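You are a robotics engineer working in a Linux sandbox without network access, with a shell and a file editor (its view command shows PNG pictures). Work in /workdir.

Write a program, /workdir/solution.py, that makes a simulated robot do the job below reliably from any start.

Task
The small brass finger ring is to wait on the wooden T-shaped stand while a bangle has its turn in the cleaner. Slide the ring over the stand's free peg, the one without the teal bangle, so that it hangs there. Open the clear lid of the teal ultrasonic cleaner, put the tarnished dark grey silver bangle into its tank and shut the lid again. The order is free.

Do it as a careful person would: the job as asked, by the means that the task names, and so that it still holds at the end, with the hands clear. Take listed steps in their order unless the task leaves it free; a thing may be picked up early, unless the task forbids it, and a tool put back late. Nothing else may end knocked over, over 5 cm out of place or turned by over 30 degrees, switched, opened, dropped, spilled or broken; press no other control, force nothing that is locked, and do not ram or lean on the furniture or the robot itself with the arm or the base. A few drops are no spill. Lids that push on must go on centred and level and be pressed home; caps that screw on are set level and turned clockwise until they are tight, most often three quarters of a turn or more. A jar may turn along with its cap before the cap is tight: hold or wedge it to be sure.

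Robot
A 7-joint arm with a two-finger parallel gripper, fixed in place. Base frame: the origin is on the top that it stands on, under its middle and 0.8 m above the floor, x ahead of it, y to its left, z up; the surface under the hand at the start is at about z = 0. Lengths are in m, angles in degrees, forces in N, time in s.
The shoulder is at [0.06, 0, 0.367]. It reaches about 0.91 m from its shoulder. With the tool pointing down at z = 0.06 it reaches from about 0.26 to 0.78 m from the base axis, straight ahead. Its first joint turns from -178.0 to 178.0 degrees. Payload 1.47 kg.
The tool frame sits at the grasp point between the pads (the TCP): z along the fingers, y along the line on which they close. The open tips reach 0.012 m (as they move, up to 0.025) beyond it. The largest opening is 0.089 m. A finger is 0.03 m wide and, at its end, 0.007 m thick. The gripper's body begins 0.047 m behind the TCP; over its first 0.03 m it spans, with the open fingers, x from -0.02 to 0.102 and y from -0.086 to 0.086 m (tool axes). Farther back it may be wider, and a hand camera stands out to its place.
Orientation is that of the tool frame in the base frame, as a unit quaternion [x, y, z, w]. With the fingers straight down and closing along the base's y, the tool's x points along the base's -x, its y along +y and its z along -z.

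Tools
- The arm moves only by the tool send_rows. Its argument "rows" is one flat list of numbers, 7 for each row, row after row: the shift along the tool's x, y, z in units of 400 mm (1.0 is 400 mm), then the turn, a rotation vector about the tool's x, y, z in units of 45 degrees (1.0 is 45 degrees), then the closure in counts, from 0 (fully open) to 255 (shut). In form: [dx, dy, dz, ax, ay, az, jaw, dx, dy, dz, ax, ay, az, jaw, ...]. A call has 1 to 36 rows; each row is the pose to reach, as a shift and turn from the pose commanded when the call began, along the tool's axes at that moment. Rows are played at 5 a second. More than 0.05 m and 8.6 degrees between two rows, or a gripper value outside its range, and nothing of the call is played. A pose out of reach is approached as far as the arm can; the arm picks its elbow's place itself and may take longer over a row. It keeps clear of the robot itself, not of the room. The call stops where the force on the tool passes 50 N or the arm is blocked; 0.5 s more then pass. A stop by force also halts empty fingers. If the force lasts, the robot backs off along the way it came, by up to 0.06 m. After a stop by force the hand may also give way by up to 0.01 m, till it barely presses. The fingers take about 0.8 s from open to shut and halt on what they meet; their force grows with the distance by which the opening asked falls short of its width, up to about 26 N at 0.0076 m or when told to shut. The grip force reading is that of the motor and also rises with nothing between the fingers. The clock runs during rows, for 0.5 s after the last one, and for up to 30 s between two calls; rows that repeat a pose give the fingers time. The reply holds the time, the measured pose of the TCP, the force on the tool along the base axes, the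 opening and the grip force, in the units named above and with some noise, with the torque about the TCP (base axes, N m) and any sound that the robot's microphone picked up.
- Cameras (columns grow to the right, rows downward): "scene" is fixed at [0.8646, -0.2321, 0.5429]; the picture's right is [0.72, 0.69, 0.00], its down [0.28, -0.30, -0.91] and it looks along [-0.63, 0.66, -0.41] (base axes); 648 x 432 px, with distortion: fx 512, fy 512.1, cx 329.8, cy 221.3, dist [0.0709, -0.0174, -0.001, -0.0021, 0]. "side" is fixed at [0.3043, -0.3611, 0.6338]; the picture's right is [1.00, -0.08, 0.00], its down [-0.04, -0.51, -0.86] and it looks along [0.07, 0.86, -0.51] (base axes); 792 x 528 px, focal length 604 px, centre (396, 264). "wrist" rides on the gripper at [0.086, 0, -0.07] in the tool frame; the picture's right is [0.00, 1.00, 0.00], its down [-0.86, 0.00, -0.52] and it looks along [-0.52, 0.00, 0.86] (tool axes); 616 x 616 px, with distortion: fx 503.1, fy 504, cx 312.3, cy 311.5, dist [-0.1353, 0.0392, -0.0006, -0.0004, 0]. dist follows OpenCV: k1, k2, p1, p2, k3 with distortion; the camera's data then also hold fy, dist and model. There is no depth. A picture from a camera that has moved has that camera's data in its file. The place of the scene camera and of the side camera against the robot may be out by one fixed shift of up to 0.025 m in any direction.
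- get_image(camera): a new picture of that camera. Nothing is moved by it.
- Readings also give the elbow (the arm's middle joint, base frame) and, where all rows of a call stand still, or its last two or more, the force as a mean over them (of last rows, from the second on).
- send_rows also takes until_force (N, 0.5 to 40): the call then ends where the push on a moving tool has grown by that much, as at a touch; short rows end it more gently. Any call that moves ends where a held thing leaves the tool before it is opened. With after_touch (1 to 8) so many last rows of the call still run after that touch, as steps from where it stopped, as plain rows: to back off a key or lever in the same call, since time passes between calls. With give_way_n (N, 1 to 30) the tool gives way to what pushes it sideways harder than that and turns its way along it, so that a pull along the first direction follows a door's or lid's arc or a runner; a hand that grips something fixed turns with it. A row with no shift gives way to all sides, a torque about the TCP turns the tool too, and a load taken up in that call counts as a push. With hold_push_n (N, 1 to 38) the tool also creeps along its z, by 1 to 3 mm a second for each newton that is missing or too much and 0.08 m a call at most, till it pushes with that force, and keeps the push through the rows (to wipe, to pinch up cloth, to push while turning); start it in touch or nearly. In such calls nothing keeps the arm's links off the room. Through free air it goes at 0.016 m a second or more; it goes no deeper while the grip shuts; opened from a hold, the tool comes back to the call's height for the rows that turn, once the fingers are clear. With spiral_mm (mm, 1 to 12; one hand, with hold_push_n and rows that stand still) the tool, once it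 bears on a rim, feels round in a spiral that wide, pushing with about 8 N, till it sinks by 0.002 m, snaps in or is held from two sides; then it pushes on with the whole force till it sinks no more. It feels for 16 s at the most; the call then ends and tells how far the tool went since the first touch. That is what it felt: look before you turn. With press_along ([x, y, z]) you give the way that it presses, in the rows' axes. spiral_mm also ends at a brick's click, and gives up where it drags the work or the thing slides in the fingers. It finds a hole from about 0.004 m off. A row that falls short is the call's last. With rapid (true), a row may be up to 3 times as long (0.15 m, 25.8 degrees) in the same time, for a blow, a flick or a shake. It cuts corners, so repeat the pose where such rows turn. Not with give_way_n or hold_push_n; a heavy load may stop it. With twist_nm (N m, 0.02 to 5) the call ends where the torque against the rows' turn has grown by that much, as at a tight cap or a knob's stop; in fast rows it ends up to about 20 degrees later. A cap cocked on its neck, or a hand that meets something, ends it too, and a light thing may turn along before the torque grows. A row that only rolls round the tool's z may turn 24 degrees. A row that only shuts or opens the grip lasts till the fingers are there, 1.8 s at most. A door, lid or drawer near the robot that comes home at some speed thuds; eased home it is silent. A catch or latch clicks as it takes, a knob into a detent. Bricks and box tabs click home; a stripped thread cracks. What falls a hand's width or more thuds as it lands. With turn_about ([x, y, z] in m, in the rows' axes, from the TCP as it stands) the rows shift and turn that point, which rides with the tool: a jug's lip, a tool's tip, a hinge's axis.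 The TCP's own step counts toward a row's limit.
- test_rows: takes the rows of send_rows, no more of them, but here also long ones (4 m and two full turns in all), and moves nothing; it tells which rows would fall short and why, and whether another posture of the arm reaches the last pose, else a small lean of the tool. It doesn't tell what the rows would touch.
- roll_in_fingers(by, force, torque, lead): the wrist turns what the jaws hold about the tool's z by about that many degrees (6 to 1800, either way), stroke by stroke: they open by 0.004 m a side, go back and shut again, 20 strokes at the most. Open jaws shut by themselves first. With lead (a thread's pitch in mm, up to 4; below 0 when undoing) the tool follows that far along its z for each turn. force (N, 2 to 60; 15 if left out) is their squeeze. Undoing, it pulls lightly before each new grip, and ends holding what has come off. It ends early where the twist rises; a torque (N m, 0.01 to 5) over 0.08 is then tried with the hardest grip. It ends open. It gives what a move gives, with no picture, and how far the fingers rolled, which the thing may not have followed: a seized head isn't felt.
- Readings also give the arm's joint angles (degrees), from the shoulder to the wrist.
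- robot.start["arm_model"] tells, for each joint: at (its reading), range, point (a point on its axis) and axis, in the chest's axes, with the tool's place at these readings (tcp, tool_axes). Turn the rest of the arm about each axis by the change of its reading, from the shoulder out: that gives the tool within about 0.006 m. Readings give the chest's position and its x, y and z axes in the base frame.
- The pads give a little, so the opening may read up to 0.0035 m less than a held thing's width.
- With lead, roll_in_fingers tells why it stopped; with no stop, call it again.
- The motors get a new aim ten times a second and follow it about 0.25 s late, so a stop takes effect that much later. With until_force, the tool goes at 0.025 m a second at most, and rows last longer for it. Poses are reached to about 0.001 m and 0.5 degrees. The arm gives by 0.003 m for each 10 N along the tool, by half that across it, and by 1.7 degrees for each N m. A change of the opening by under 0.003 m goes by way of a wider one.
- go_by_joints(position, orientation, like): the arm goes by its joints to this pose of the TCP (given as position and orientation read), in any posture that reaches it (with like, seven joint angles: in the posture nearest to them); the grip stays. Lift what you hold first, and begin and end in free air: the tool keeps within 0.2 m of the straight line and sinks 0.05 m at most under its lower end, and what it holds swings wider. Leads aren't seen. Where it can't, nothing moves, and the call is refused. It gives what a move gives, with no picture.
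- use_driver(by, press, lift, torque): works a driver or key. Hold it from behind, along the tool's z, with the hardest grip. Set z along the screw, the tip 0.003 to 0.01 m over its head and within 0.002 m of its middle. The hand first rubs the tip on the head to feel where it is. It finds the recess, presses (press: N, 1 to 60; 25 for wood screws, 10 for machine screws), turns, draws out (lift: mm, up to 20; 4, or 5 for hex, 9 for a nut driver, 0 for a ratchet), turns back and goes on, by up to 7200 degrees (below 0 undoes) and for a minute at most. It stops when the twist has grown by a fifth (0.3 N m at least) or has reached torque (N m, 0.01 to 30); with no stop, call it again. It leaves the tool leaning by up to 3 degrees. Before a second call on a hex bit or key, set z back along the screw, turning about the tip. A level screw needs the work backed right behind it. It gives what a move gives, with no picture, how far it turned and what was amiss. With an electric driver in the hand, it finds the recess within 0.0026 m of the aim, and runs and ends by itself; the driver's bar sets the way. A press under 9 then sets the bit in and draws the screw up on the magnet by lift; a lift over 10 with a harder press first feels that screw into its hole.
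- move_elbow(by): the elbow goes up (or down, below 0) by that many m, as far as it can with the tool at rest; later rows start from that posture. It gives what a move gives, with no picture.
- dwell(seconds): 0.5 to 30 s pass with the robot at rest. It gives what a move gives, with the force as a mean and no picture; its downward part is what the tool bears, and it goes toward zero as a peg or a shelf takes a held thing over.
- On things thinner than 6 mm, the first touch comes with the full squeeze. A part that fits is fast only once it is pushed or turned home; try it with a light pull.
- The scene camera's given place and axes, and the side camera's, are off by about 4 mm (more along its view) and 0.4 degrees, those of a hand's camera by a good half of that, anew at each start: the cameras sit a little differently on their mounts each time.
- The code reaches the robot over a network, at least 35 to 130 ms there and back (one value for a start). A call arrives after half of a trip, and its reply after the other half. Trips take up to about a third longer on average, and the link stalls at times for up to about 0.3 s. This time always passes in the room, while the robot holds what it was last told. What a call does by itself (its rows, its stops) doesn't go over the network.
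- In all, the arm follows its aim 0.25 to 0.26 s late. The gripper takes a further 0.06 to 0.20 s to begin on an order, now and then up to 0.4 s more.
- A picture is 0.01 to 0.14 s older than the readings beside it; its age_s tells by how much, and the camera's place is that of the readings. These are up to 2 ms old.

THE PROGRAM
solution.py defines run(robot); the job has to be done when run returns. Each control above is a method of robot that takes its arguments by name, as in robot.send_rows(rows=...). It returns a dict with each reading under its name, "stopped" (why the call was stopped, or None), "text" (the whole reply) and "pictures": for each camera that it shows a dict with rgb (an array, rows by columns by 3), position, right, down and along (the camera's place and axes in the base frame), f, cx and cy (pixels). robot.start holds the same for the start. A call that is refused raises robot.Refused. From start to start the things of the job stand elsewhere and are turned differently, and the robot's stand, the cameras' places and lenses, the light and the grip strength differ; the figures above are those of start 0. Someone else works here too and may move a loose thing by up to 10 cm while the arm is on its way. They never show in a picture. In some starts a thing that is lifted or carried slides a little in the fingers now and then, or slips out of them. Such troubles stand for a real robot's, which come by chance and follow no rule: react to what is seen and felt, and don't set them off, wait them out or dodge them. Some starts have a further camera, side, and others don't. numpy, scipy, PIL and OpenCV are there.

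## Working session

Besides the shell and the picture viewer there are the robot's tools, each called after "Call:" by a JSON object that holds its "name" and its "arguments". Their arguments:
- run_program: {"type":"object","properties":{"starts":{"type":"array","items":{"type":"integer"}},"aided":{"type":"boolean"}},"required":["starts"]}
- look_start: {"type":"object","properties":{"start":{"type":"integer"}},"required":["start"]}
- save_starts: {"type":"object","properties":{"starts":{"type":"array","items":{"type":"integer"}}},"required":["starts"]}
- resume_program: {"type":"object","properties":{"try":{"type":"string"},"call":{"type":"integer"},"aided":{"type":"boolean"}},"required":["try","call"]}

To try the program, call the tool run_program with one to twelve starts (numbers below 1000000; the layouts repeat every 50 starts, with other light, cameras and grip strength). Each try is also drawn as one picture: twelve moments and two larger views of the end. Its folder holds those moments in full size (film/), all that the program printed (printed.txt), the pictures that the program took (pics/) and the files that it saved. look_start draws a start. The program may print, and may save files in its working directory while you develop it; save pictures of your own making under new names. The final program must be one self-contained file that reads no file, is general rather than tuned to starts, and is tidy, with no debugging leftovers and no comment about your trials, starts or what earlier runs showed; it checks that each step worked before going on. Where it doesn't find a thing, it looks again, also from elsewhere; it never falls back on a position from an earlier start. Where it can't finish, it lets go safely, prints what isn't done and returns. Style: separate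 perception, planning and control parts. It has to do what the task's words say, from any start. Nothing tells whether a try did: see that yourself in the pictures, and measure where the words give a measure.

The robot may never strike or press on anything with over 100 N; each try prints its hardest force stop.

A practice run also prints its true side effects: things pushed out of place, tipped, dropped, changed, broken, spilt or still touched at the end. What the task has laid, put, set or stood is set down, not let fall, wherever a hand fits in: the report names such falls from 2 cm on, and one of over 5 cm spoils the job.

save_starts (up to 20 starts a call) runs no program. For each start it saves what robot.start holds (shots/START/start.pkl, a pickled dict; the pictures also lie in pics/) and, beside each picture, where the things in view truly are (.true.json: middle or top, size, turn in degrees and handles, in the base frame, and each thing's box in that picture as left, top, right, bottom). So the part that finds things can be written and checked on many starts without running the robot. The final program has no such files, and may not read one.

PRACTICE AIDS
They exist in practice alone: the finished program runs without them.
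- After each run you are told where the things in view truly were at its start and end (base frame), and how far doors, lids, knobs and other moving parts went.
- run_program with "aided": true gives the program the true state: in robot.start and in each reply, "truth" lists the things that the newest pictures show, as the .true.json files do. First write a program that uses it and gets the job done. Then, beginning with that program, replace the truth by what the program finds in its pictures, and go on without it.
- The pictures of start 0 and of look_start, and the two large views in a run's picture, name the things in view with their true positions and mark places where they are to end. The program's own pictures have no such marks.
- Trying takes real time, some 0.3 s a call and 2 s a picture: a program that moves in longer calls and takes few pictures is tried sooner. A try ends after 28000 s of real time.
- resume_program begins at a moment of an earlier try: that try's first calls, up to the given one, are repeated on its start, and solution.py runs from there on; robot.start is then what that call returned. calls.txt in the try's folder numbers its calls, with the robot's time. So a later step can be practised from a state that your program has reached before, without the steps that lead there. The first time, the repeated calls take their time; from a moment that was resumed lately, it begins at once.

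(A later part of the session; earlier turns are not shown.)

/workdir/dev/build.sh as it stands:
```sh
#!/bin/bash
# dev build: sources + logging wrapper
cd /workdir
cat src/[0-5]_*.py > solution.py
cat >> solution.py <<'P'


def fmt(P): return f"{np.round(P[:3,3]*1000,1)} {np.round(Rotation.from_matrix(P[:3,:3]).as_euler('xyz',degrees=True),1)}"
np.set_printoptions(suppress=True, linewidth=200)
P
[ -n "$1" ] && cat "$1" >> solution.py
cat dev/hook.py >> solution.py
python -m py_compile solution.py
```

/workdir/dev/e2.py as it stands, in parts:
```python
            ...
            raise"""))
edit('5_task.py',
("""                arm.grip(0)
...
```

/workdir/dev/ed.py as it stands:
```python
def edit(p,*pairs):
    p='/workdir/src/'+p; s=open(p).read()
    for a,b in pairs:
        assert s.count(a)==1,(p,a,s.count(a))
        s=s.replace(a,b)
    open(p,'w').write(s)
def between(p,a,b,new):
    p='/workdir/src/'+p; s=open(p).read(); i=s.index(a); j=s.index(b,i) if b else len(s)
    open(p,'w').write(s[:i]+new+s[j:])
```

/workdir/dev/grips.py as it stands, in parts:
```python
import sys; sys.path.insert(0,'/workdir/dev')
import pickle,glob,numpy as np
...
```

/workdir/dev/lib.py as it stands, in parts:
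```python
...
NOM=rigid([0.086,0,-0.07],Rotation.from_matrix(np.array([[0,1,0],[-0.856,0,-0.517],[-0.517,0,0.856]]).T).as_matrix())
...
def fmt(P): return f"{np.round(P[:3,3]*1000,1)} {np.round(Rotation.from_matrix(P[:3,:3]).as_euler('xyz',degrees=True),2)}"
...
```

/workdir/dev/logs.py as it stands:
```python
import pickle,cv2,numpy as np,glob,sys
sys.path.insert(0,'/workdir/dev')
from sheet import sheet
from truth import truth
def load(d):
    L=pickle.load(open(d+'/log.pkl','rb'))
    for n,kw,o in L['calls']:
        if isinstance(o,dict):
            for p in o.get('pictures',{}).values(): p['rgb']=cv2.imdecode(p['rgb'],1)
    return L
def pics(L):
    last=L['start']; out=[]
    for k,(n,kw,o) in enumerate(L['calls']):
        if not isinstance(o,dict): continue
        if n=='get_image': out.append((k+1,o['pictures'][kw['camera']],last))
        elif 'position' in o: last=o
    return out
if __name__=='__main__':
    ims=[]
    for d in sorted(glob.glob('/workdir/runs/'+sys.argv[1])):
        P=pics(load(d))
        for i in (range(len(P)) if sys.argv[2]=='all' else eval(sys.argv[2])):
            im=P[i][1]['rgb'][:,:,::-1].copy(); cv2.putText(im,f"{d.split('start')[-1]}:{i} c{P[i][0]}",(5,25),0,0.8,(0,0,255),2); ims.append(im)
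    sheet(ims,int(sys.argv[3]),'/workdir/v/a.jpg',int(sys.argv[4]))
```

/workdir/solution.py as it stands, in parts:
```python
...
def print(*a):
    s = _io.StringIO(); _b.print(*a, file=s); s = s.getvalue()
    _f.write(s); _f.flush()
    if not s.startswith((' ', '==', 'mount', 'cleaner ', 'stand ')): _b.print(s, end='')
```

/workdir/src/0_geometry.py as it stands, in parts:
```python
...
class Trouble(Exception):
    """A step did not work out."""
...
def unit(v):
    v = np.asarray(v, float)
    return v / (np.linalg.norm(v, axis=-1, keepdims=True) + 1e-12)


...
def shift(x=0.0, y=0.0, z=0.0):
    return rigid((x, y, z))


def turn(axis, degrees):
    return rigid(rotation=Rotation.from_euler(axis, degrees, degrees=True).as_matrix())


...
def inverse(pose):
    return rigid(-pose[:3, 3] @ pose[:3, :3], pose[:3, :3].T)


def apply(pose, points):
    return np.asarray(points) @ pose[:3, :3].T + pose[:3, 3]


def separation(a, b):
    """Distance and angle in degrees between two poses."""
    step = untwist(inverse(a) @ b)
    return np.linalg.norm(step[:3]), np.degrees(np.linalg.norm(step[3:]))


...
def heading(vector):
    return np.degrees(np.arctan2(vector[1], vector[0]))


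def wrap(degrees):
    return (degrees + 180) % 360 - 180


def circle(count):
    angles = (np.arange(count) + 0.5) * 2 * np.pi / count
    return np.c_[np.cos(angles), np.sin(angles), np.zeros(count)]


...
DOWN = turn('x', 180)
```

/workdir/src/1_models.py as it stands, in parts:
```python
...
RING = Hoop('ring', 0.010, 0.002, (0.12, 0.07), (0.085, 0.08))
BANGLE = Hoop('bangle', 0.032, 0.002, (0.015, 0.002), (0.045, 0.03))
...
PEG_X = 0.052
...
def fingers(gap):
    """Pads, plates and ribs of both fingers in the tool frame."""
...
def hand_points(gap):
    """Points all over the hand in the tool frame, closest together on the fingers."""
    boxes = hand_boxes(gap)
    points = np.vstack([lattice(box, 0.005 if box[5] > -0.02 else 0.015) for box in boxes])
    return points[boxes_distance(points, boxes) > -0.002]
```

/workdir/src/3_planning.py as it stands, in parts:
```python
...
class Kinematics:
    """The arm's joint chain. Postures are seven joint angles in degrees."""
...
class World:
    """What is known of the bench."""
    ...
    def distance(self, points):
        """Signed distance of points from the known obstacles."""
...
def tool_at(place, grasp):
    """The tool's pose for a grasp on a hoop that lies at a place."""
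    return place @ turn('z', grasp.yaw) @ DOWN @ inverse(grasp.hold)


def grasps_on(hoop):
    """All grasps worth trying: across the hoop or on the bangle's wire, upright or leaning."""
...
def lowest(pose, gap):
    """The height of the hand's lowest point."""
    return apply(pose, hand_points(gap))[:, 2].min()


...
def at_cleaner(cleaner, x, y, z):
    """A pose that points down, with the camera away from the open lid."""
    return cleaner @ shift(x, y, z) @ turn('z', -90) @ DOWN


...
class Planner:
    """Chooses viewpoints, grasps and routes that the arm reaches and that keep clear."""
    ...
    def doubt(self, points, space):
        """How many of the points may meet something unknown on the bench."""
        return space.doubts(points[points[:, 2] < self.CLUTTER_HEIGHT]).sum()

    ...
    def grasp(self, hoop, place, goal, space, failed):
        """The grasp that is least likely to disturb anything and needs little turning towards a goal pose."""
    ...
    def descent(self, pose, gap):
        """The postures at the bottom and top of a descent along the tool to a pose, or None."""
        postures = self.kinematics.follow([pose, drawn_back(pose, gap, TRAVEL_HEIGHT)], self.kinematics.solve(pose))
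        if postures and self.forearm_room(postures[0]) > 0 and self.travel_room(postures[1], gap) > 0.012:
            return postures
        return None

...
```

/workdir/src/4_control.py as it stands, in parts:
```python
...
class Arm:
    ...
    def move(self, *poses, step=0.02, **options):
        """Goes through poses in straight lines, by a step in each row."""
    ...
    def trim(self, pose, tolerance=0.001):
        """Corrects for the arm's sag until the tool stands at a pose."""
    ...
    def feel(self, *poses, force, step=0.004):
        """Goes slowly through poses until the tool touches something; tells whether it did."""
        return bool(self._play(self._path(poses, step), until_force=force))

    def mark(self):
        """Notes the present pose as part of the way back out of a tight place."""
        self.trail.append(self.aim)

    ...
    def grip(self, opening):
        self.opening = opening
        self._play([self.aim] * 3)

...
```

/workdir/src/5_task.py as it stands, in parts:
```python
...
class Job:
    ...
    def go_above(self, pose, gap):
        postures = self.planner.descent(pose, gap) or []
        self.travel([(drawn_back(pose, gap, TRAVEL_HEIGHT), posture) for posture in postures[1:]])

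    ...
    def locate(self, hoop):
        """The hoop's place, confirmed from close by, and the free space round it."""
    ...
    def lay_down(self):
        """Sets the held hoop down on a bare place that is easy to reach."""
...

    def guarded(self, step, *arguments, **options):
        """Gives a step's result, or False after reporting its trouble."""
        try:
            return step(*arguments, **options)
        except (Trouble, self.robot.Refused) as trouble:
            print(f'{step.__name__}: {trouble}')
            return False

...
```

Call:
{"name": "run_program", "arguments": {"starts": [2,10,5,7,20,22]}}

```text
start 2: the program ran to its end; ended at 128 s after 65 calls; force stops 0; side effects: grimy ring is still touched; picture: runs/023_start2/film.png
truly, at the start (base frame, m): grimy brass ring middle [0.27, 0.056, 0.002], turned -96.0 degrees; right peg of the stand top [0.397, 0.43, 0.215], turned 0.0 degrees; cleaner's lid middle [0.51, 0.358, 0.095], turned to -0.0 degrees (shut 0.0, open 100.0); grimy silver bangle middle [0.484, 0.05, 0.002], turned 17.0 degrees; cleaner's tank top [0.51, 0.36, 0.035], turned 0.0 degrees; enamelled bangle middle [0.293, 0.444, 0.191], turned 0.0 degrees
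truly, at the end (base frame, m): grimy brass ring middle [0.357, 0.308, 0.037], turned -96.0 degrees; right peg of the stand top [0.397, 0.43, 0.215], turned 0.0 degrees; cleaner's lid middle [0.51, 0.432, 0.161], turned to 97.6 degrees (shut 0.0, open 100.0); grimy silver bangle middle [0.484, 0.05, 0.002], turned 17.0 degrees; small glass bead middle [0.266, 0.332, 0.002], turned -21.0 degrees; cleaner's time key middle [0.47, 0.28, 0.035], slid to -0.0 (shut 0.0, open 0.002); small glass bead middle [0.256, 0.353, 0.002], turned -83.0 degrees; jump ring middle [0.245, 0.33, 0.0], turned 137.0 degrees; display stand middle [0.343, 0.44, 0.114], turned 0.0 degrees; small wooden bead middle [0.245, 0.392, 0.002], turned -152.0 degrees; ultrasonic cleaner middle [0.51, 0.341, 0.046], turned 0.0 degrees; ear wire middle [0.239, 0.407, 0.001], turned -129.0 degrees; beaded ball middle [0.204, 0.26, 0.011], turned 32.0 degrees; findings dish middle [0.29, 0.16, 0.014], turned 0.0 degrees; ground-open cowrie shell middle [0.202, 0.383, 0.006], turned -30.0 degrees; whole cowrie shell middle [0.209, 0.403, 0.005], turned -89.0 degrees
truly, parts that move: cleaner's lid turns from 0 (shut) to 100 (open) degrees: -0 at the start, -0 to 97.6 on the way, 97.6 at the end; cleaner's time key slides from 0 (shut) to 2 (open) mm: -0 at the start, -0 to -0 on the way, -0 at the end; cleaner's start key slides from 0 (shut) to 2 (open) mm: -0 at the start, -0 to -0 on the way, -0 at the end; UV lamp's start key slides from 0 (shut) to 2 (open) mm: -0 at the start, -0 to -0 on the way, -0 at the end; UV lamp's drawer slides from 0 (shut) to 85 (open) mm: 0 at the start, 0 to 0 on the way, 0 at the end; earring hook turns from -100 (shut) to 100 (open) degrees: -0 at the start, -0 to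 -0 on the way, -0 at the end; organiser lid turns from 0 (shut) to 178 (open) degrees: -0 at the start, -0 to -0 on the way, -0 at the end
part for hoop, part in todo.items() if not self.achieve(*part[:2], 6)}
                                                             ~~~~~~~~~~~~^^^^^^^^^^^^^^
  File "solution.py", line 1569, in achieve
    self.guarded(action)
    ~~~~~~~~~~~~^^^^^^^^
  File "solution.py", line 1551, in guarded
    return step(*arguments, **options)
  File "solution.py", line 1526, in hang_ring
    self.take_ring_deeply()
    ~~~~~~~~~~~~~~~~~~~~~^^
  File "solution.py", line 1483, in take_ring_deeply
    self.guarded(arm.move, *way, shift(z=0.0015) @ resting, step=0.025)
    ~~~~~~~~~~~~^^^^^^^^^^^^^^^^^^^^^^^^^^^^^^^^^^^^^^^^^^^^^^^^^^^^^^^
TypeError: Job.guarded() got multiple values for argument 'step'

start 10: the program ran to its end; ended at 149 s after 77 calls; force stops 0; side effects: grimy ring is still touched; picture: runs/023_start10/film.png
truly, at the start (base frame, m): grimy brass ring middle [0.68, 0.238, 0.002], turned -144.0 degrees; right peg of the stand top [0.447, 0.43, 0.215], turned 0.0 degrees; cleaner's lid middle [0.56, 0.358, 0.095], turned to -0.0 degrees (shut 0.0, open 100.0); grimy silver bangle middle [0.465, 0.1, 0.002], turned -77.0 degrees; ear wire middle [0.411, 0.125, 0.001], turned 64.0 degrees; findings dish middle [0.34, 0.16, 0.014], turned 0.0 degrees; small glass bead middle [0.286, 0.166, 0.002], turned 168.0 degrees; silver thread spool middle [0.209, 0.187, 0.012], turned -178.0 degrees; small wooden bead middle [0.306, 0.227, 0.002], turned 155.0 degrees; ear wire middle [0.285, 0.227, 0.001], turned -140.0 degrees
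truly, at the end (base frame, m): grimy brass ring middle [0.406, 0.308, 0.035], turned -144.0 degrees; right peg of the stand top [0.447, 0.43, 0.215], turned 0.0 degrees; cleaner's lid middle [0.56, 0.432, 0.161], turned to 97.6 degrees (shut 0.0, open 100.0); grimy silver bangle middle [0.465, 0.1, 0.002], turned -77.0 degrees; small glass bead middle [0.316, 0.332, 0.002], turned -21.0 degrees; cleaner's time key middle [0.52, 0.28, 0.035], slid to -0.0 (shut 0.0, open 0.002); small glass bead middle [0.306, 0.353, 0.002], turned -83.0 degrees; display stand middle [0.393, 0.44, 0.114], turned 0.0 degrees; small wooden bead middle [0.295, 0.392, 0.002], turned -152.0 degrees; ultrasonic cleaner middle [0.56, 0.341, 0.046], turned 0.0 degrees; ear wire middle [0.289, 0.407, 0.001], turned -129.0 degrees; beaded ball middle [0.254, 0.26, 0.011], turned 32.0 degrees; findings dish middle [0.34, 0.16, 0.014], turned 0.0 degrees; ground-open cowrie shell middle [0.252, 0.383, 0.006], turned -30.0 degrees; whole cowrie shell middle [0.259, 0.403, 0.005], turned -89.0 degrees; crystal drop earring middle [0.234, 0.3, 0.004], turned 29.0 degrees
truly, parts that move: cleaner's lid turns from 0 (shut) to 100 (open) degrees: -0 at the start, -0 to 97.6 on the way, 97.6 at the end; cleaner's time key slides from 0 (shut) to 2 (open) mm: -0 at the start, -0 to -0 on the way, -0 at the end; cleaner's start key slides from 0 (shut) to 2 (open) mm: -0 at the start, -0 to -0 on the way, -0 at the end; earring hook turns from -100 (shut) to 100 (open) degrees: -0 at the start, -0 to -0 on the way, -0 at the end; UV lamp's start key slides from 0 (shut) to 2 (open) mm: -0 at the start, -0 to -0 on the way, -0 at the end; UV lamp's drawer slides from 0 (shut) to 85 (open) mm: 0 at the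 start, 0 to 0 on the way, 0 at the end; polisher's switch turns from -10 (shut) to 10 (open) degrees: -10 at the start, -10 to -10 on the way, -10 at the end
part for hoop, part in todo.items() if not self.achieve(*part[:2], 6)}
                                                             ~~~~~~~~~~~~^^^^^^^^^^^^^^
  File "solution.py", line 1569, in achieve
    self.guarded(action)
    ~~~~~~~~~~~~^^^^^^^^
  File "solution.py", line 1551, in guarded
    return step(*arguments, **options)
  File "solution.py", line 1526, in hang_ring
    self.take_ring_deeply()
    ~~~~~~~~~~~~~~~~~~~~~^^
  File "solution.py", line 1483, in take_ring_deeply
    self.guarded(arm.move, *way, shift(z=0.0015) @ resting, step=0.025)
    ~~~~~~~~~~~~^^^^^^^^^^^^^^^^^^^^^^^^^^^^^^^^^^^^^^^^^^^^^^^^^^^^^^^
TypeError: Job.guarded() got multiple values for argument 'step'

start 5: the program ran to its end; ended at 130 s after 67 calls; force stops 0; side effects: grimy ring is still touched; picture: runs/023_start5/film.png
truly, at the start (base frame, m): grimy brass ring middle [0.58, 0.084, 0.002], turned -144.0 degrees; right peg of the stand top [0.397, 0.43, 0.215], turned 0.0 degrees; cleaner's lid middle [0.51, 0.358, 0.095], turned to -0.0 degrees (shut 0.0, open 100.0); grimy silver bangle middle [0.431, 0.057, 0.002], turned 170.0 degrees; cleaner's tank top [0.51, 0.36, 0.035], turned 0.0 degrees; enamelled bangle middle [0.293, 0.444, 0.191], turned 0.0 degrees; findings dish middle [0.29, 0.16, 0.014], turned 0.0 degrees; cleaner's time key middle [0.47, 0.28, 0.035], slid to -0.0 (shut 0.0, open 0.002); ear wire middle [0.361, 0.125, 0.001], turned 64.0 degrees; small wooden bead middle [0.256, 0.227, 0.002], turned 155.0 degrees; beaded ball middle [0.204, 0.26, 0.011],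 turned 32.0 degrees; cleaner's start key middle [0.55, 0.28, 0.035], slid to -0.0 (shut 0.0, open 0.002); display stand middle [0.343, 0.44, 0.114], turned 0.0 degrees; silver thread spool middle [0.159, 0.187, 0.012], turned -178.0 degrees; ear wire middle [0.245, 0.304, 0.001], turned -127.0 degrees; crochet bead middle [0.166, 0.244, 0.013], turned 8.0 degrees
truly, at the end (base frame, m): grimy brass ring middle [0.358, 0.309, 0.036], turned -144.0 degrees; right peg of the stand top [0.397, 0.43, 0.215], turned 0.0 degrees; cleaner's lid middle [0.51, 0.433, 0.161], turned to 97.8 degrees (shut 0.0, open 100.0); grimy silver bangle middle [0.431, 0.057, 0.002], turned 170.0 degrees; cleaner's tank top [0.51, 0.36, 0.035], turned 0.0 degrees; small glass bead middle [0.266, 0.332, 0.002], turned -21.0 degrees; cleaner's time key middle [0.47, 0.28, 0.035], slid to -0.0 (shut 0.0, open 0.002); small glass bead middle [0.256, 0.353, 0.002], turned -83.0 degrees; display stand middle [0.343, 0.44, 0.114], turned 0.0 degrees; small wooden bead middle [0.245, 0.392, 0.002], turned -152.0 degrees; ultrasonic cleaner middle [0.51, 0.341, 0.046], turned 0.0 degrees; ear wire middle [0.239, 0.407, 0.001], turned -129.0 degrees; beaded ball middle [0.204, 0.26, 0.011], turned 32.0 degrees; findings dish middle [0.29, 0.16, 0.014], turned 0.0 degrees; ground-open cowrie shell middle [0.202, 0.383, 0.006], turned -30.0 degrees; whole cowrie shell middle [0.209, 0.403, 0.005], turned -89.0 degrees
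truly, parts that move: cleaner's lid turns from 0 (shut) to 100 (open) degrees: -0 at the start, -0 to 97.8 on the way, 97.8 at the end; cleaner's time key slides from 0 (shut) to 2 (open) mm: -0 at the start, -0 to -0 on the way, -0 at the end; cleaner's start key slides from 0 (shut) to 2 (open) mm: -0 at the start, -0 to -0 on the way, -0 at the end; earring hook turns from -100 (shut) to 100 (open) degrees: -0 at the start, -0 to -0 on the way, -0 at the end; UV lamp's start key slides from 0 (shut) to 2 (open) mm: -0 at the start, -0 to -0 on the way, -0 at the end; UV lamp's drawer slides from 0 (shut) to 85 (open) mm: 0 at the start, 0 to 0 on the way, 0 at the end
part for hoop, part in todo.items() if not self.achieve(*part[:2], 6)}
                                                             ~~~~~~~~~~~~^^^^^^^^^^^^^^
  File "solution.py", line 1569, in achieve
    self.guarded(action)
    ~~~~~~~~~~~~^^^^^^^^
  File "solution.py", line 1551, in guarded
    return step(*arguments, **options)
  File "solution.py", line 1526, in hang_ring
    self.take_ring_deeply()
    ~~~~~~~~~~~~~~~~~~~~~^^
  File "solution.py", line 1483, in take_ring_deeply
    self.guarded(arm.move, *way, shift(z=0.0015) @ resting, step=0.025)
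    ~~~~~~~~~~~~^^^^^^^^^^^^^^^^^^^^^^^^^^^^^^^^^^^^^^^^^^^^^^^^^^^^^^^
TypeError: Job.guarded() got multiple values for argument 'step'

start 7: the program ran to its end; ended at 142 s after 72 calls; force stops 0; side effects: grimy ring is still touched; picture: runs/023_start7/film.png
truly, at the start (base frame, m): grimy brass ring middle [0.602, 0.113, 0.002], turned -177.0 degrees; right peg of the stand top [0.447, 0.43, 0.215], turned 0.0 degrees; cleaner's lid middle [0.56, 0.358, 0.095], turned to -0.0 degrees (shut 0.0, open 100.0); grimy silver bangle middle [0.399, 0.285, 0.002], turned 135.0 degrees; cleaner's tank top [0.56, 0.36, 0.035], turned 0.0 degrees; ear wire middle [0.411, 0.125, 0.001], turned 64.0 degrees; findings dish middle [0.34, 0.16, 0.014], turned 0.0 degrees; small glass bead middle [0.286, 0.166, 0.002], turned 168.0 degrees
truly, at the end (base frame, m): grimy brass ring middle [0.407, 0.308, 0.036], turned -177.0 degrees; right peg of the stand top [0.447, 0.43, 0.215], turned 0.0 degrees; cleaner's lid middle [0.56, 0.432, 0.161], turned to 97.3 degrees (shut 0.0, open 100.0); grimy silver bangle middle [0.399, 0.285, 0.002], turned 135.0 degrees; cleaner's tank top [0.56, 0.36, 0.035], turned 0.0 degrees; small glass bead middle [0.316, 0.332, 0.002], turned -21.0 degrees; cleaner's time key middle [0.52, 0.28, 0.035], slid to -0.0 (shut 0.0, open 0.002); small glass bead middle [0.306, 0.353, 0.002], turned -83.0 degrees; jump ring middle [0.295, 0.33, 0.0], turned 137.0 degrees; display stand middle [0.393, 0.44, 0.114], turned 0.0 degrees; small wooden bead middle [0.295, 0.392, 0.002], turned -152.0 degrees; ultrasonic cleaner middle [0.56, 0.341, 0.046], turned 0.0 degrees; ear wire middle [0.289, 0.407, 0.001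], turned -129.0 degrees; beaded ball middle [0.254, 0.26, 0.011], turned 32.0 degrees; findings dish middle [0.34, 0.16, 0.014], turned 0.0 degrees; ground-open cowrie shell middle [0.252, 0.383, 0.006], turned -30.0 degrees
truly, parts that move: cleaner's lid turns from 0 (shut) to 100 (open) degrees: -0 at the start, -0 to 97.3 on the way, 97.3 at the end; cleaner's time key slides from 0 (shut) to 2 (open) mm: -0 at the start, -0 to -0 on the way, -0 at the end; cleaner's start key slides from 0 (shut) to 2 (open) mm: -0 at the start, -0 to -0 on the way, -0 at the end; earring hook turns from -100 (shut) to 100 (open) degrees: -0 at the start, -0 to -0 on the way, -0 at the end; UV lamp's start key slides from 0 (shut) to 2 (open) mm: -0 at the start, -0 to -0 on the way, -0 at the end; UV lamp's drawer slides from 0 (shut) to 85 (open) mm: 0 at the start, 0 to 0 on the way, 0 at the end
part for hoop, part in todo.items() if not self.achieve(*part[:2], 6)}
                                                             ~~~~~~~~~~~~^^^^^^^^^^^^^^
  File "solution.py", line 1569, in achieve
    self.guarded(action)
    ~~~~~~~~~~~~^^^^^^^^
  File "solution.py", line 1551, in guarded
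    return step(*arguments, **options)
  File "solution.py", line 1526, in hang_ring
    self.take_ring_deeply()
    ~~~~~~~~~~~~~~~~~~~~~^^
  File "solution.py", line 1483, in take_ring_deeply
    self.guarded(arm.move, *way, shift(z=0.0015) @ resting, step=0.025)
    ~~~~~~~~~~~~^^^^^^^^^^^^^^^^^^^^^^^^^^^^^^^^^^^^^^^^^^^^^^^^^^^^^^^
TypeError: Job.guarded() got multiple values for argument 'step'

start 20: the program ran to its end; ended at 132 s after 71 calls; force stops 0; side effects: grimy ring is still touched; picture: runs/023_start20/film.png
truly, at the start (base frame, m): grimy brass ring middle [0.273, 0.073, 0.002], turned 156.0 degrees; right peg of the stand top [0.397, 0.43, 0.215], turned 0.0 degrees; cleaner's lid middle [0.51, 0.358, 0.095], turned to -0.0 degrees (shut 0.0, open 100.0); grimy silver bangle middle [0.443, 0.063, 0.002], turned -4.0 degrees; cleaner's tank top [0.51, 0.36, 0.035], turned 0.0 degrees; ear wire middle [0.361, 0.125, 0.001], turned 64.0 degrees; findings dish middle [0.29, 0.16, 0.014], turned 0.0 degrees; cleaner's time key middle [0.47, 0.28, 0.035], slid to -0.0 (shut 0.0, open 0.002); cleaner's start key middle [0.55, 0.28, 0.035], slid to -0.0 (shut 0.0, open 0.002)
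truly, at the end (base frame, m): grimy brass ring middle [0.357, 0.312, 0.038], turned 157.0 degrees; right peg of the stand top [0.397, 0.43, 0.215], turned 0.0 degrees; cleaner's lid middle [0.51, 0.433, 0.161], turned to 97.8 degrees (shut 0.0, open 100.0); grimy silver bangle middle [0.443, 0.063, 0.002], turned -4.0 degrees; cleaner's tank top [0.51, 0.36, 0.035], turned 0.0 degrees; small glass bead middle [0.266, 0.332, 0.002], turned -21.0 degrees; cleaner's time key middle [0.47, 0.28, 0.035], slid to -0.0 (shut 0.0, open 0.002); small glass bead middle [0.256, 0.353, 0.002], turned -83.0 degrees; jump ring middle [0.245, 0.33, 0.0], turned 137.0 degrees; display stand middle [0.343, 0.44, 0.114], turned 0.0 degrees; small wooden bead middle [0.245, 0.392, 0.002], turned -152.0 degrees; ultrasonic cleaner middle [0.51, 0.341, 0.046], turned 0.0 degrees; ear wire middle [0.239, 0.407, 0.001], turned -129.0 degrees; beaded ball middle [0.204, 0.26, 0.011], turned 32.0 degrees; findings dish middle [0.29, 0.16, 0.014], turned 0.0 degrees; ground-open cowrie shell middle [0.202, 0.383, 0.006], turned -30.0 degrees
truly, parts that move: cleaner's lid turns from 0 (shut) to 100 (open) degrees: -0 at the start, -0 to 97.8 on the way, 97.8 at the end; cleaner's time key slides from 0 (shut) to 2 (open) mm: -0 at the start, -0 to -0 on the way, -0 at the end; cleaner's start key slides from 0 (shut) to 2 (open) mm: -0 at the start, -0 to -0 on the way, -0 at the end; UV lamp's start key slides from 0 (shut) to 2 (open) mm: -0 at the start, -0 to -0 on the way, -0 at the end; UV lamp's drawer slides from 0 (shut) to 85 (open) mm: 0 at the start, 0 to 0 on the way, 0 at the end; earring hook turns from -100 (shut) to 100 (open) degrees: -0 at the start, -0 to -0 on the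 way, -0 at the end; organiser lid turns from 0 (shut) to 178 (open) degrees: -0 at the start, -0 to -0 on the way, -0 at the end
part for hoop, part in todo.items() if not self.achieve(*part[:2], 6)}
                                                             ~~~~~~~~~~~~^^^^^^^^^^^^^^
  File "solution.py", line 1569, in achieve
    self.guarded(action)
    ~~~~~~~~~~~~^^^^^^^^
  File "solution.py", line 1551, in guarded
    return step(*arguments, **options)
  File "solution.py", line 1526, in hang_ring
    self.take_ring_deeply()
    ~~~~~~~~~~~~~~~~~~~~~^^
  File "solution.py", line 1483, in take_ring_deeply
    self.guarded(arm.move, *way, shift(z=0.0015) @ resting, step=0.025)
    ~~~~~~~~~~~~^^^^^^^^^^^^^^^^^^^^^^^^^^^^^^^^^^^^^^^^^^^^^^^^^^^^^^^
TypeError: Job.guarded() got multiple values for argument 'step'

start 22: the program ran to its end; ended at 137 s after 71 calls; force stops 0; side effects: grimy ring is still touched; picture: runs/023_start22/film.png
truly, at the start (base frame, m): grimy brass ring middle [0.63, 0.198, 0.002], turned -74.0 degrees; right peg of the stand top [0.447, 0.43, 0.215], turned 0.0 degrees; cleaner's lid middle [0.56, 0.358, 0.095], turned to -0.0 degrees (shut 0.0, open 100.0); grimy silver bangle middle [0.576, 0.061, 0.002], turned -113.0 degrees; cleaner's tank top [0.56, 0.36, 0.035], turned 0.0 degrees
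truly, at the end (base frame, m): grimy brass ring middle [0.407, 0.308, 0.037], turned -74.0 degrees; right peg of the stand top [0.447, 0.43, 0.215], turned 0.0 degrees; cleaner's lid middle [0.56, 0.433, 0.161], turned to 98.0 degrees (shut 0.0, open 100.0); grimy silver bangle middle [0.576, 0.061, 0.002], turned -113.0 degrees; cleaner's tank top [0.56, 0.36, 0.035], turned 0.0 degrees; small glass bead middle [0.316, 0.332, 0.002], turned -21.0 degrees; cleaner's time key middle [0.52, 0.28, 0.035], slid to -0.0 (shut 0.0, open 0.002); small glass bead middle [0.306, 0.353, 0.002], turned -83.0 degrees; ear wire middle [0.295, 0.304, 0.001], turned -127.0 degrees; jump ring middle [0.295, 0.33, 0.0], turned 137.0 degrees; display stand middle [0.393, 0.44, 0.114], turned 0.0 degrees; small wooden bead middle [0.295, 0.392, 0.002], turned -152.0 degrees; ultrasonic cleaner middle [0.56, 0.341, 0.046], turned 0.0 degrees; ear wire middle [0.289, 0.407, 0.001], turned -129.0 degrees; beaded ball middle [0.254, 0.26, 0.011], turned 32.0 degrees; findings dish middle [0.34, 0.16, 0.014], turned 0.0 degrees
truly, parts that move: cleaner's lid turns from 0 (shut) to 100 (open) degrees: -0 at the start, -0 to 98 on the way, 98 at the end; cleaner's time key slides from 0 (shut) to 2 (open) mm: -0 at the start, -0 to -0 on the way, -0 at the end; cleaner's start key slides from 0 (shut) to 2 (open) mm: -0 at the start, -0 to -0 on the way, -0 at the end; earring hook turns from -100 (shut) to 100 (open) degrees: -0 at the start, -0 to -0 on the way, -0 at the end; UV lamp's start key slides from 0 (shut) to 2 (open) mm: -0 at the start, -0 to -0 on the way, -0 at the end; UV lamp's drawer slides from 0 (shut) to 85 (open) mm: 0 at the start, 0 to 0 on the way, 0 at the end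; polisher's switch turns from -10 (shut) to 10 (open) degrees: -10 at the start, -10 to -10 on the way, -10 at the end
part for hoop, part in todo.items() if not self.achieve(*part[:2], 6)}
                                                             ~~~~~~~~~~~~^^^^^^^^^^^^^^
  File "solution.py", line 1569, in achieve
    self.guarded(action)
    ~~~~~~~~~~~~^^^^^^^^
  File "solution.py", line 1551, in guarded
    return step(*arguments, **options)
  File "solution.py", line 1526, in hang_ring
    self.take_ring_deeply()
    ~~~~~~~~~~~~~~~~~~~~~^^
  File "solution.py", line 1483, in take_ring_deeply
    self.guarded(arm.move, *way, shift(z=0.0015) @ resting, step=0.025)
    ~~~~~~~~~~~~^^^^^^^^^^^^^^^^^^^^^^^^^^^^^^^^^^^^^^^^^^^^^^^^^^^^^^^
TypeError: Job.guarded() got multiple values for argument 'step'
```

```bash
cd /workdir && cat > /tmp/e.py <<'E'
import sys; sys.path.insert(0,'/workdir/dev')
from ed import *
edit('5_task.py',('''    def guarded(self, step, *arguments, **options):
        """Gives a step's result, or False after reporting its trouble."""
        try:
            return step(*arguments, **options)
        except (Trouble, self.robot.Refused) as trouble:
            print(f'{step.__name__}: {trouble}')
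''','''    def guarded(self, action, *arguments, **options):
        """Gives an action's result, or False after reporting its trouble."""
        try:
            return action(*arguments, **options)
        except (Trouble, self.robot.Refused) as trouble:
            print(f'{action.__name__}: {trouble}')
'''))
E
python /tmp/e.py; dev/build.sh; python -m pyflakes solution.py 2>&1 | head
```

```text
python3.13: No module named pyflakes
```

Call:
{"name": "run_program", "arguments": {"starts": [2,10]}}

```text
start 2: the program ran to its end; ended at 346 s after 175 calls; force stops 0; side effects: none; picture: runs/024_start2/film.png
truly, at the start (base frame, m): grimy brass ring middle [0.27, 0.056, 0.002], turned -96.0 degrees; right peg of the stand top [0.397, 0.43, 0.215], turned 0.0 degrees; cleaner's lid middle [0.51, 0.358, 0.095], turned to -0.0 degrees (shut 0.0, open 100.0); grimy silver bangle middle [0.484, 0.05, 0.002], turned 17.0 degrees; cleaner's tank top [0.51, 0.36, 0.035], turned 0.0 degrees; enamelled bangle middle [0.293, 0.444, 0.191], turned 0.0 degrees
truly, at the end (base frame, m): grimy brass ring middle [0.398, 0.424, 0.208], turned -179.0 degrees; right peg of the stand top [0.398, 0.43, 0.215], turned 0.0 degrees; cleaner's lid middle [0.51, 0.358, 0.095], turned to -0.0 degrees (shut 0.0, open 100.0); grimy silver bangle middle [0.511, 0.361, 0.038], turned -32.0 degrees; cleaner's tank top [0.51, 0.36, 0.035], turned 0.0 degrees; ultrasonic cleaner middle [0.51, 0.341, 0.046], turned 0.0 degrees; cleaner's time key middle [0.47, 0.28, 0.035], slid to -0.0 (shut 0.0, open 0.002); cleaner's start key middle [0.55, 0.28, 0.035], slid to -0.0 (shut 0.0, open 0.002); enamelled bangle middle [0.293, 0.444, 0.191], turned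 0.0 degrees; display stand middle [0.343, 0.44, 0.114], turned 0.0 degrees; UV lamp middle [0.725, 0.38, 0.036], turned 0.0 degrees; ultrasonic cleaner cord middle [0.512, 0.519, 0.011]; UV lamp's start key middle [0.765, 0.35, 0.073], slid to -0.0 (shut 0.0, open 0.002); ultrasonic cleaner plug middle [0.52, 0.598, 0.08], turned 0.0 degrees; UV lamp's drawer middle [0.725, 0.355, 0.018], slid to 0.0 (shut 0.0, open 0.085); resin bezel pendant middle [0.66, 0.163, 0.002], turned 0.0 degrees
truly, parts that move: cleaner's lid turns from 0 (shut) to 100 (open) degrees: -0 at the start, -0 to 97.8 on the way, -0 at the end; cleaner's time key slides from 0 (shut) to 2 (open) mm: -0 at the start, -0 to -0 on the way, -0 at the end; cleaner's start key slides from 0 (shut) to 2 (open) mm: -0 at the start, -0 to -0 on the way, -0 at the end; earring hook turns from -100 (shut) to 100 (open) degrees: -0 at the start, -0 to -0 on the way, -0 at the end; UV lamp's start key slides from 0 (shut) to 2 (open) mm: -0 at the start, -0 to -0 on the way, -0 at the end; UV lamp's drawer slides from 0 (shut) to 85 (open) mm: 0 at the start, 0 to 0 on the way, 0 at the end; organiser lid turns from 0 (shut) to 178 (open) degrees: -0 at the start, -0 to -0 on the way, -0 at the end
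load_bangle: stopped in row 6: the held thing left the tool; the commanded pose is now the measured one
check_hold: the bangle slipped out of the fingers
The job is done.

start 10: the program ran to its end; ended at 355 s after 198 calls; force stops 0; side effects: none; picture: runs/024_start10/film.png
truly, at the start (base frame, m): grimy brass ring middle [0.68, 0.238, 0.002], turned -144.0 degrees; right peg of the stand top [0.447, 0.43, 0.215], turned 0.0 degrees; cleaner's lid middle [0.56, 0.358, 0.095], turned to -0.0 degrees (shut 0.0, open 100.0); grimy silver bangle middle [0.465, 0.1, 0.002], turned -77.0 degrees; ear wire middle [0.411, 0.125, 0.001], turned 64.0 degrees; findings dish middle [0.34, 0.16, 0.014], turned 0.0 degrees; small glass bead middle [0.286, 0.166, 0.002], turned 168.0 degrees; silver thread spool middle [0.209, 0.187, 0.012], turned -178.0 degrees; small wooden bead middle [0.306, 0.227, 0.002], turned 155.0 degrees; ear wire middle [0.285, 0.227, 0.001], turned -140.0 degrees
truly, at the end (base frame, m): grimy brass ring middle [0.447, 0.428, 0.208], turned -177.0 degrees; right peg of the stand top [0.448, 0.43, 0.215], turned 0.0 degrees; cleaner's lid middle [0.56, 0.358, 0.095], turned to -0.0 degrees (shut 0.0, open 100.0); grimy silver bangle middle [0.559, 0.359, 0.038], turned -152.0 degrees; ultrasonic cleaner middle [0.56, 0.341, 0.046], turned 0.0 degrees; cleaner's time key middle [0.52, 0.28, 0.035], slid to -0.0 (shut 0.0, open 0.002); cleaner's start key middle [0.6, 0.28, 0.035], slid to -0.0 (shut 0.0, open 0.002); enamelled bangle middle [0.343, 0.444, 0.191], turned 0.0 degrees; display stand middle [0.393, 0.44, 0.114], turned 0.0 degrees; UV lamp middle [0.775, 0.38, 0.036], turned 0.0 degrees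; ultrasonic cleaner cord middle [0.562, 0.519, 0.011]; UV lamp's start key middle [0.815, 0.35, 0.073], slid to -0.0 (shut 0.0, open 0.002); ultrasonic cleaner plug middle [0.57, 0.598, 0.08], turned 0.0 degrees; UV lamp's drawer middle [0.775, 0.355, 0.018], slid to 0.0 (shut 0.0, open 0.085); resin bezel pendant middle [0.71, 0.163, 0.002], turned 0.0 degrees; resin bezel pendant middle [0.755, 0.163, 0.002], turned 0.0 degrees
truly, parts that move: cleaner's lid turns from 0 (shut) to 100 (open) degrees: -0 at the start, -0 to 98.5 on the way, -0 at the end; cleaner's time key slides from 0 (shut) to 2 (open) mm: -0 at the start, -0 to -0 on the way, -0 at the end; cleaner's start key slides from 0 (shut) to 2 (open) mm: -0 at the start, -0 to -0 on the way, -0 at the end; earring hook turns from -100 (shut) to 100 (open) degrees: -0 at the start, -0 to -0 on the way, -0 at the end; UV lamp's start key slides from 0 (shut) to 2 (open) mm: -0 at the start, -0 to -0 on the way, -0 at the end; UV lamp's drawer slides from 0 (shut) to 85 (open) mm: 0 at the start, 0 to 0 on the way, 0 at the end; polisher's switch turns from -10 (shut) to 10 (open) degrees: -10 at the start, -10 to -10 on the way, -10 at the end
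hang_ring: stopped in row 11: the held thing left the tool; the commanded pose is now the measured one
check_hold: the ring slipped out of the fingers
The job is done.
```

```bash
cd /workdir && cp -r src src_v3 && cat > dev/t29.py <<'E'
from lib import *
import io,contextlib
L=load('/workdir/runs/024_start10'); kin=Kinematics(L['start'])
c=shift(0.56,0.36); w=World(); w.cleaner=c; w.stand=c@shift(-0.17,0.08); w.lid=float(sys.argv[2]); w.free_peg=PEG_X
pl=Planner(kin,w,NOM)
class S:
    def doubts(s,p): return np.zeros(p.shape[:-1],bool)
hoop={'ring':RING,'bangle':BANGLE}[sys.argv[1]]
goal=at_cleaner(c,-0.15,-0.05,0.1)
xs=np.arange(float(sys.argv[3]),float(sys.argv[4]),float(sys.argv[7])); 
print('      '+''.join('%5d'%round(x*1000) for x in xs))
for y in np.arange(float(sys.argv[5]),float(sys.argv[6]),float(sys.argv[7]))[::-1]:
    row=''
    for x in xs:
        pts=circle(16)*hoop.radius
        z=next((z for z in (0.002,0.017,0.037,0.04) if w.distance(apply(c@shift(x,y,z+0.0005),pts)).min()>0.0005),None)
        if z is None: row+='    #'; continue
        try:
            with contextlib.redirect_stdout(io.StringIO()): g=pl.grasp(hoop,c@shift(x,y,z),goal,S(),[])
            row+='   %2s'%(('o' if abs(g.hold[0,3])>0.001 else '.') if g.square else (abs(g.lean) if g.width>0.01 else 'w%d'%(abs(g.lean)//10)))
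        except Trouble: row+='    X'
    print('%5d '%round(y*1000)+row,flush=True)
E
cd dev; time python t29.py ring 98 -0.16 0.01 -0.09 0.08 0.015
```

```text
       -160 -145 -130 -115 -100  -85  -70  -55  -40  -25  -10    5
   75     X    X    X    X    X    X    X    X    X    X    X    X
   60    40   40   50    X    X    #    #    #    #    #    #    #
   45    30   40   50    X    X    #    #    #    #    #    #    #
   30    22   40   40    X    X    #    #    X    X    X    X    X
   15    30   40   50    X    X    #    #    X    X    X    o    o
    0     .   30   30    X    X    #    #    X    X    X    .    .
  -15     .   15    o    X    X    #    #    X    X    X    .    .
Still running in the background as job /tmp/bash_jobs.1000/c3e002ef6fda (pid 5344).
```

```bash
cat /tmp/bash_jobs.1000/c3e002ef6fda/stdout /tmp/bash_jobs.1000/c3e002ef6fda/stderr; cd /workdir; cat dev/falls.py; python dev/falls.py "0[12]*" | cut -c1-200 | tail -40
```

```text
       -160 -145 -130 -115 -100  -85  -70  -55  -40  -25  -10    5
   75     X    X    X    X    X    X    X    X    X    X    X    X
   60    40   40   50    X    X    #    #    #    #    #    #    #
   45    30   40   50    X    X    #    #    #    #    #    #    #
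   30    22   40   40    X    X    #    #    X    X    X    X    X
   15    30   40   50    X    X    #    #    X    X    X    o    o
    0     .   30   30    X    X    #    #    X    X    X    .    .
  -15     .   15    o    X    X    #    #    X    X    X    .    .
  -30     .    .    .    o    X    #    #    X    X    X    X    o
  -45     .    .    .    .    o    #    #    #    #    #    #    #
  -60     .    .    .    .    o    #    #    #    #    #    #    #
  -75     .    .    .    .    .    o    X    X    X    X    X    X
  -90     .    .    .    .    .    o    X    .    .    .    .    .

real	12m50.170s
user	11m49.159s
sys	0m0.612s
import sys,pickle,glob,os,numpy as np
for d in sorted(glob.glob('/workdir/runs/'+sys.argv[1])):
    if not os.path.exists(d+'/log.pkl'): continue
    L=pickle.load(open(d+'/log.pkl','rb')); C=[(k+1,n,o) for k,(n,kw,o) in enumerate(L['calls']) if isinstance(o,dict) and n!='get_image']
    F=[]
    for i,(k,n,o) in enumerate(C):
        if o.get('stopped') and 'left the tool' in o['stopped']:
            w=C[i-1][2]['finger_gap']; F.append('%s@%.3f'%('ring' if 0.015<w<0.03 else 'bangle',o['position'][2]))
    if F: print(d.split('/')[-1],F)
013_start1 ['bangle@0.155', 'ring@0.163']
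013_start2 ['ring@0.174', 'ring@0.177']
013_start4 ['bangle@0.154', 'ring@0.268']
013_start5 ['ring@0.271']
013_start7 ['bangle@0.107', 'bangle@0.246']
016_start2 ['ring@0.060']
016_start4 ['bangle@0.160', 'bangle@0.148']
016_start5 ['ring@0.061']
016_start7 ['bangle@0.158']
017_start17 ['ring@0.039', 'ring@0.038', 'ring@0.037', 'ring@0.036']
017_start20 ['ring@0.236']
017_start6 ['bangle@0.048']
018_start23 ['ring@0.035', 'ring@0.035', 'ring@0.036', 'ring@0.037', 'ring@0.039', 'ring@0.041']
019_start1 ['bangle@0.143', 'ring@0.044', 'ring@0.228', 'ring@0.179']
019_start10 ['bangle@0.052', 'ring@0.180', 'ring@0.060', 'ring@0.062', 'ring@0.237']
019_start15 ['bangle@0.055', 'bangle@0.070', 'ring@0.176']
019_start18 ['bangle@0.144', 'ring@0.041']
019_start20 ['ring@0.061']
019_start22 ['bangle@0.159']
022_start10 ['ring@0.166']
022_start15 ['bangle@0.046']
022_start18 ['bangle@0.160']
022_start2 ['ring@0.190', 'ring@0.165', 'ring@0.094']
024_start10 ['ring@0.061']
024_start2 ['bangle@0.124']
```

```bash
cd /workdir && cat > /tmp/e.py <<'E'
import sys; sys.path.insert(0,'/workdir/dev')
from ed import *
between('3_planning.py','    def grasp(self','    def descent(','''    def cheapest_reach(self, choices, space):
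        """Of (cost, pose, gap, result) choices, the result of the best one that the hand can come down to, or None."""
        best, least = None, np.inf
        for cost, pose, gap, result in sorted(choices, key=lambda choice: choice[0]):
            hand = apply(pose, hand_points(gap))
            if cost < least and self.room(hand[::8] + [0, 0, 0.006]) > 0.004:
                room = self.room(np.vstack([hand + [0, 0, 0.006]] + [hand - back * pose[:3, 2] for back in (0.02, 0.05, 0.09)]))
                cost += self.doubt(hand, space) / 30 + 30 * max(0, 0.02 - room) if room > 0.004 else np.inf
                postures = cost < least and self.descent(pose, gap)
                if postures and cost + max(map(self.kinematics.strain, postures)) < least:
                    best, least = result, cost + max(map(self.kinematics.strain, postures))
        print('    reach', best[1:] if isinstance(best, Grasp) else best and (fmt(best[0]), best[1].round(3)), 'cost %.2f' % least)  # DEV
        return best

    def grasp(self, hoop, place, goal, space, failed):
        """The grasp that is least likely to disturb anything and needs little turning towards a goal pose, or None."""
        choices = []
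        for grasp in grasps_on(hoop):
            pose = tool_at(place, grasp)
            cost = 50 * abs(grasp.hold[0, 3]) if grasp.square else 1.5 + abs(grasp.lean) / 20
            cost += abs(wrap(heading(pose[:, 0]) - heading(goal[:, 0]))) / 400
            cost += sum(grasp.width == other.width and abs(wrap(2 * (grasp.yaw - other.yaw))) < 50
                        for spot, other in failed if separation(spot, place)[0] < 0.005)
            if pose[2, 2] < -0.5 and lowest(pose, grasp.opening) > -0.003:
                choices.append((cost, pose, grasp.opening, grasp))
        return self.cheapest_reach(choices, space)

    def drag(self, hoop, place, space):
        """A pose with a corner of the shut fingers in the hoop, and the shift that draws it towards the open."""
        wire = apply(place, circle(16) * hoop.radius)
        tips, column = np.vstack(fingers(0).parts), place[:3, 3] + np.outer([0.03, 0.08, 0.14, 0.2], [0, 0, 1])
        slides = [slide for slide in np.r_[circle(16) * 0.035, circle(16) * 0.018]
                  if self.room(np.linspace(wire, wire + slide, 4)[1:]) > -0.001]
        for slide in sorted(slides, key=lambda slide: -np.log(self.world.distance(column + slide).clip(0.002)).sum())[:12:2]:
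            spot = np.r_[place[:2, 3] + unit(slide[:2]) * (hoop.radius - RING.radius), wire[:, 2].min() - hoop.wire]
            choices = []
            for yaw, pitch, roll in itertools.product(range(0, 360, 30), (-48, -32, -18, 18, 32, 48), range(-36, 37, 12)):
                pose = turn('z', yaw) @ turn('x', roll) @ turn('y', pitch) @ DOWN
                points = apply(pose, tips)
                pose = shift(*spot - points[points[:, 2] < points[:, 2].min() + 0.0005].mean(0)) @ pose
                if lowest(pose, 0) > -0.003 and self.room(apply(pose, hand_points(0)[::4]) + slide + [0, 0, 0.008]) > 0.004:
                    choices.append(((abs(pitch) + abs(roll)) / 100, pose, 0, (pose, slide)))
            best = self.cheapest_reach(choices, space)
            if best is not None:
                return best
        raise Trouble(f'the {hoop.name} lies where the hand cannot get at it')

''')
between('5_task.py','    def pick(','    # The lid','''    def drag_out(self, hoop, place, space):
        """Sets a fingertip into a hoop that cannot be grasped, and draws it towards the open."""
        arm, (pose, slide) = self.arm, self.planner.drag(hoop, place, space)
        arm.grip(0)
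        self.go_above(pose, 0)
        arm.mark()
        if arm.feel(pose @ shift(z=-0.012), force=4):
            raise Trouble(f'the hand met something above the {hoop.name}')
        arm.trim(pose @ shift(z=-0.012))
        arm.feel(shift(z=0.003) @ pose, shift(z=-0.004) @ pose, force=2, step=0.002)
        print('    drag touch', (1000 * (arm.pose - pose)[:3, 3]).round(1))  # DEV
        arm.trail.append(shift(z=0.006) @ arm.pose @ shift(z=-0.012))
        arm.feel(shift(*slide) @ arm.pose, force=8)
        arm.move(shift(z=0.01) @ arm.pose, step=0.004)
        self.world.sightings[hoop] = [shift(*slide) @ place]

    def pick(self, hoop, goal):
        """Ends with the hoop held level across its middle; an awkward one is first moved elsewhere."""
        for _ in range(5):
            place, space = self.locate(hoop)
            grasp = self.planner.grasp(hoop, place, goal, space, self.failed_grasps)
            if grasp is None:
                self.drag_out(hoop, place, space)
                continue
            try:
                self.grasp(hoop, place, grasp)
            finally:
                self.failed_grasps += [] if self.held else [(place, grasp)]
            if grasp.square:
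                return
            self.lay_down()
        raise Trouble(f'the {hoop.name} cannot be taken level')

''')
E
python /tmp/e.py
cat > dev/t30.py <<'E'
from lib import *
import io,contextlib
L=load('/workdir/runs/024_start10'); kin=Kinematics(L['start'])
c=shift(0.56,0.36); w=World(); w.cleaner=c; w.stand=c@shift(-0.17,0.08); w.lid=98; w.free_peg=PEG_X
pl=Planner(kin,w,NOM)
class S:
    def doubts(s,p): return np.zeros(p.shape[:-1],bool)
goal=at_cleaner(c,-0.15,-0.05,0.1)
for x,y,z in eval(sys.argv[1]):
    p=c@shift(x/1000,y/1000,z/1000); t=time.time(); out=[]
    for k in range(4):
        with contextlib.redirect_stdout(io.StringIO()):
            g=pl.grasp(RING,p,goal,S(),[])
            if g: out.append('grasp lean %d'%g.lean); break
            try: pose,s=pl.drag(RING,p,S())
            except Trouble: out.append('X'); break
        p=shift(*s*0.88)@p
        if z==17 and w.distance(p[:3,3]-[0,0,0.004])>0: p[2,3]=0.002
        out.append('tilt %d -> %s'%(np.degrees(np.arccos(-pose[2,2])),(1000*apply(inverse(c),p[:3,3])[:2]).round()))
    print((x,y,z),out,'%.0fs'%(time.time()-t),flush=True)
E
cd dev; timeout 560 python t30.py "[(-100,-22,2),(-100,10,2),(-112,22,2),(-58,-20,37),(-40,-34,37)]" > /tmp/a.txt & cd /workdir/dev; timeout 560 python t30.py "[(-68,-76,2),(-115,60,17),(-135,80,17),(-50,20,37),(-30,0,37)]" > /tmp/b.txt; wait; cat /tmp/a.txt /tmp/b.txt
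```

```text
(-100, -22, 2) ['X'] 16s
(-100, 10, 2) ['X'] 15s
(-112, 22, 2) ['X'] 13s
(-58, -20, 37) ['X'] 13s
(-40, -34, 37) ['X'] 13s
(-68, -76, 2) ['X'] 16s
(-115, 60, 17) ['tilt 39 -> [-145.   54.]', 'grasp lean -40'] 6s
(-135, 80, 17) ['tilt 46 -> [-152.   54.]', 'grasp lean -30'] 5s
(-50, 20, 37) ['X'] 15s
(-30, 0, 37) ['tilt 17 -> [ 0. -6.]', 'grasp lean 0'] 6s
```

```bash
cd /workdir && cat > /tmp/e.py <<'E'
import sys; sys.path.insert(0,'/workdir/dev')
from ed import *
edit('3_planning.py',("(hoop.radius - RING.radius)","(hoop.radius - 0.005)"),("range(-36, 37, 12)","range(-48, 49, 12)"),("range(0, 360, 30), (-48","range(0, 360, 20), (-48"))
E
python /tmp/e.py
cd dev; timeout 560 python t30.py "[(-100,-22,2),(-100,10,2),(-112,22,2),(-58,-20,37),(-40,-34,37)]" > /tmp/a.txt & cd /workdir/dev; timeout 560 python t30.py "[(-68,-76,2),(-50,20,37),(-45,-22,37),(-58,0,37),(0,-35,37)]" > /tmp/b.txt; wait; cat /tmp/a.txt /tmp/b.txt
```

```text
(-100, -22, 2) ['tilt 39 -> [-130.  -28.]', 'grasp lean 0'] 10s
(-100, 10, 2) ['tilt 50 -> [-126.   -7.]', 'grasp lean -30'] 9s
(-112, 22, 2) ['tilt 48 -> [-129.   -4.]', 'grasp lean -22'] 10s
(-58, -20, 37) ['X'] 28s
(-40, -34, 37) ['X'] 23s
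(-68, -76, 2) ['tilt 39 -> [-94. -93.]', 'grasp lean 0'] 8s
(-50, 20, 37) ['X'] 28s
(-45, -22, 37) ['X'] 22s
(-58, 0, 37) ['X'] 23s
(0, -35, 37) ['grasp lean 0'] 0s
```

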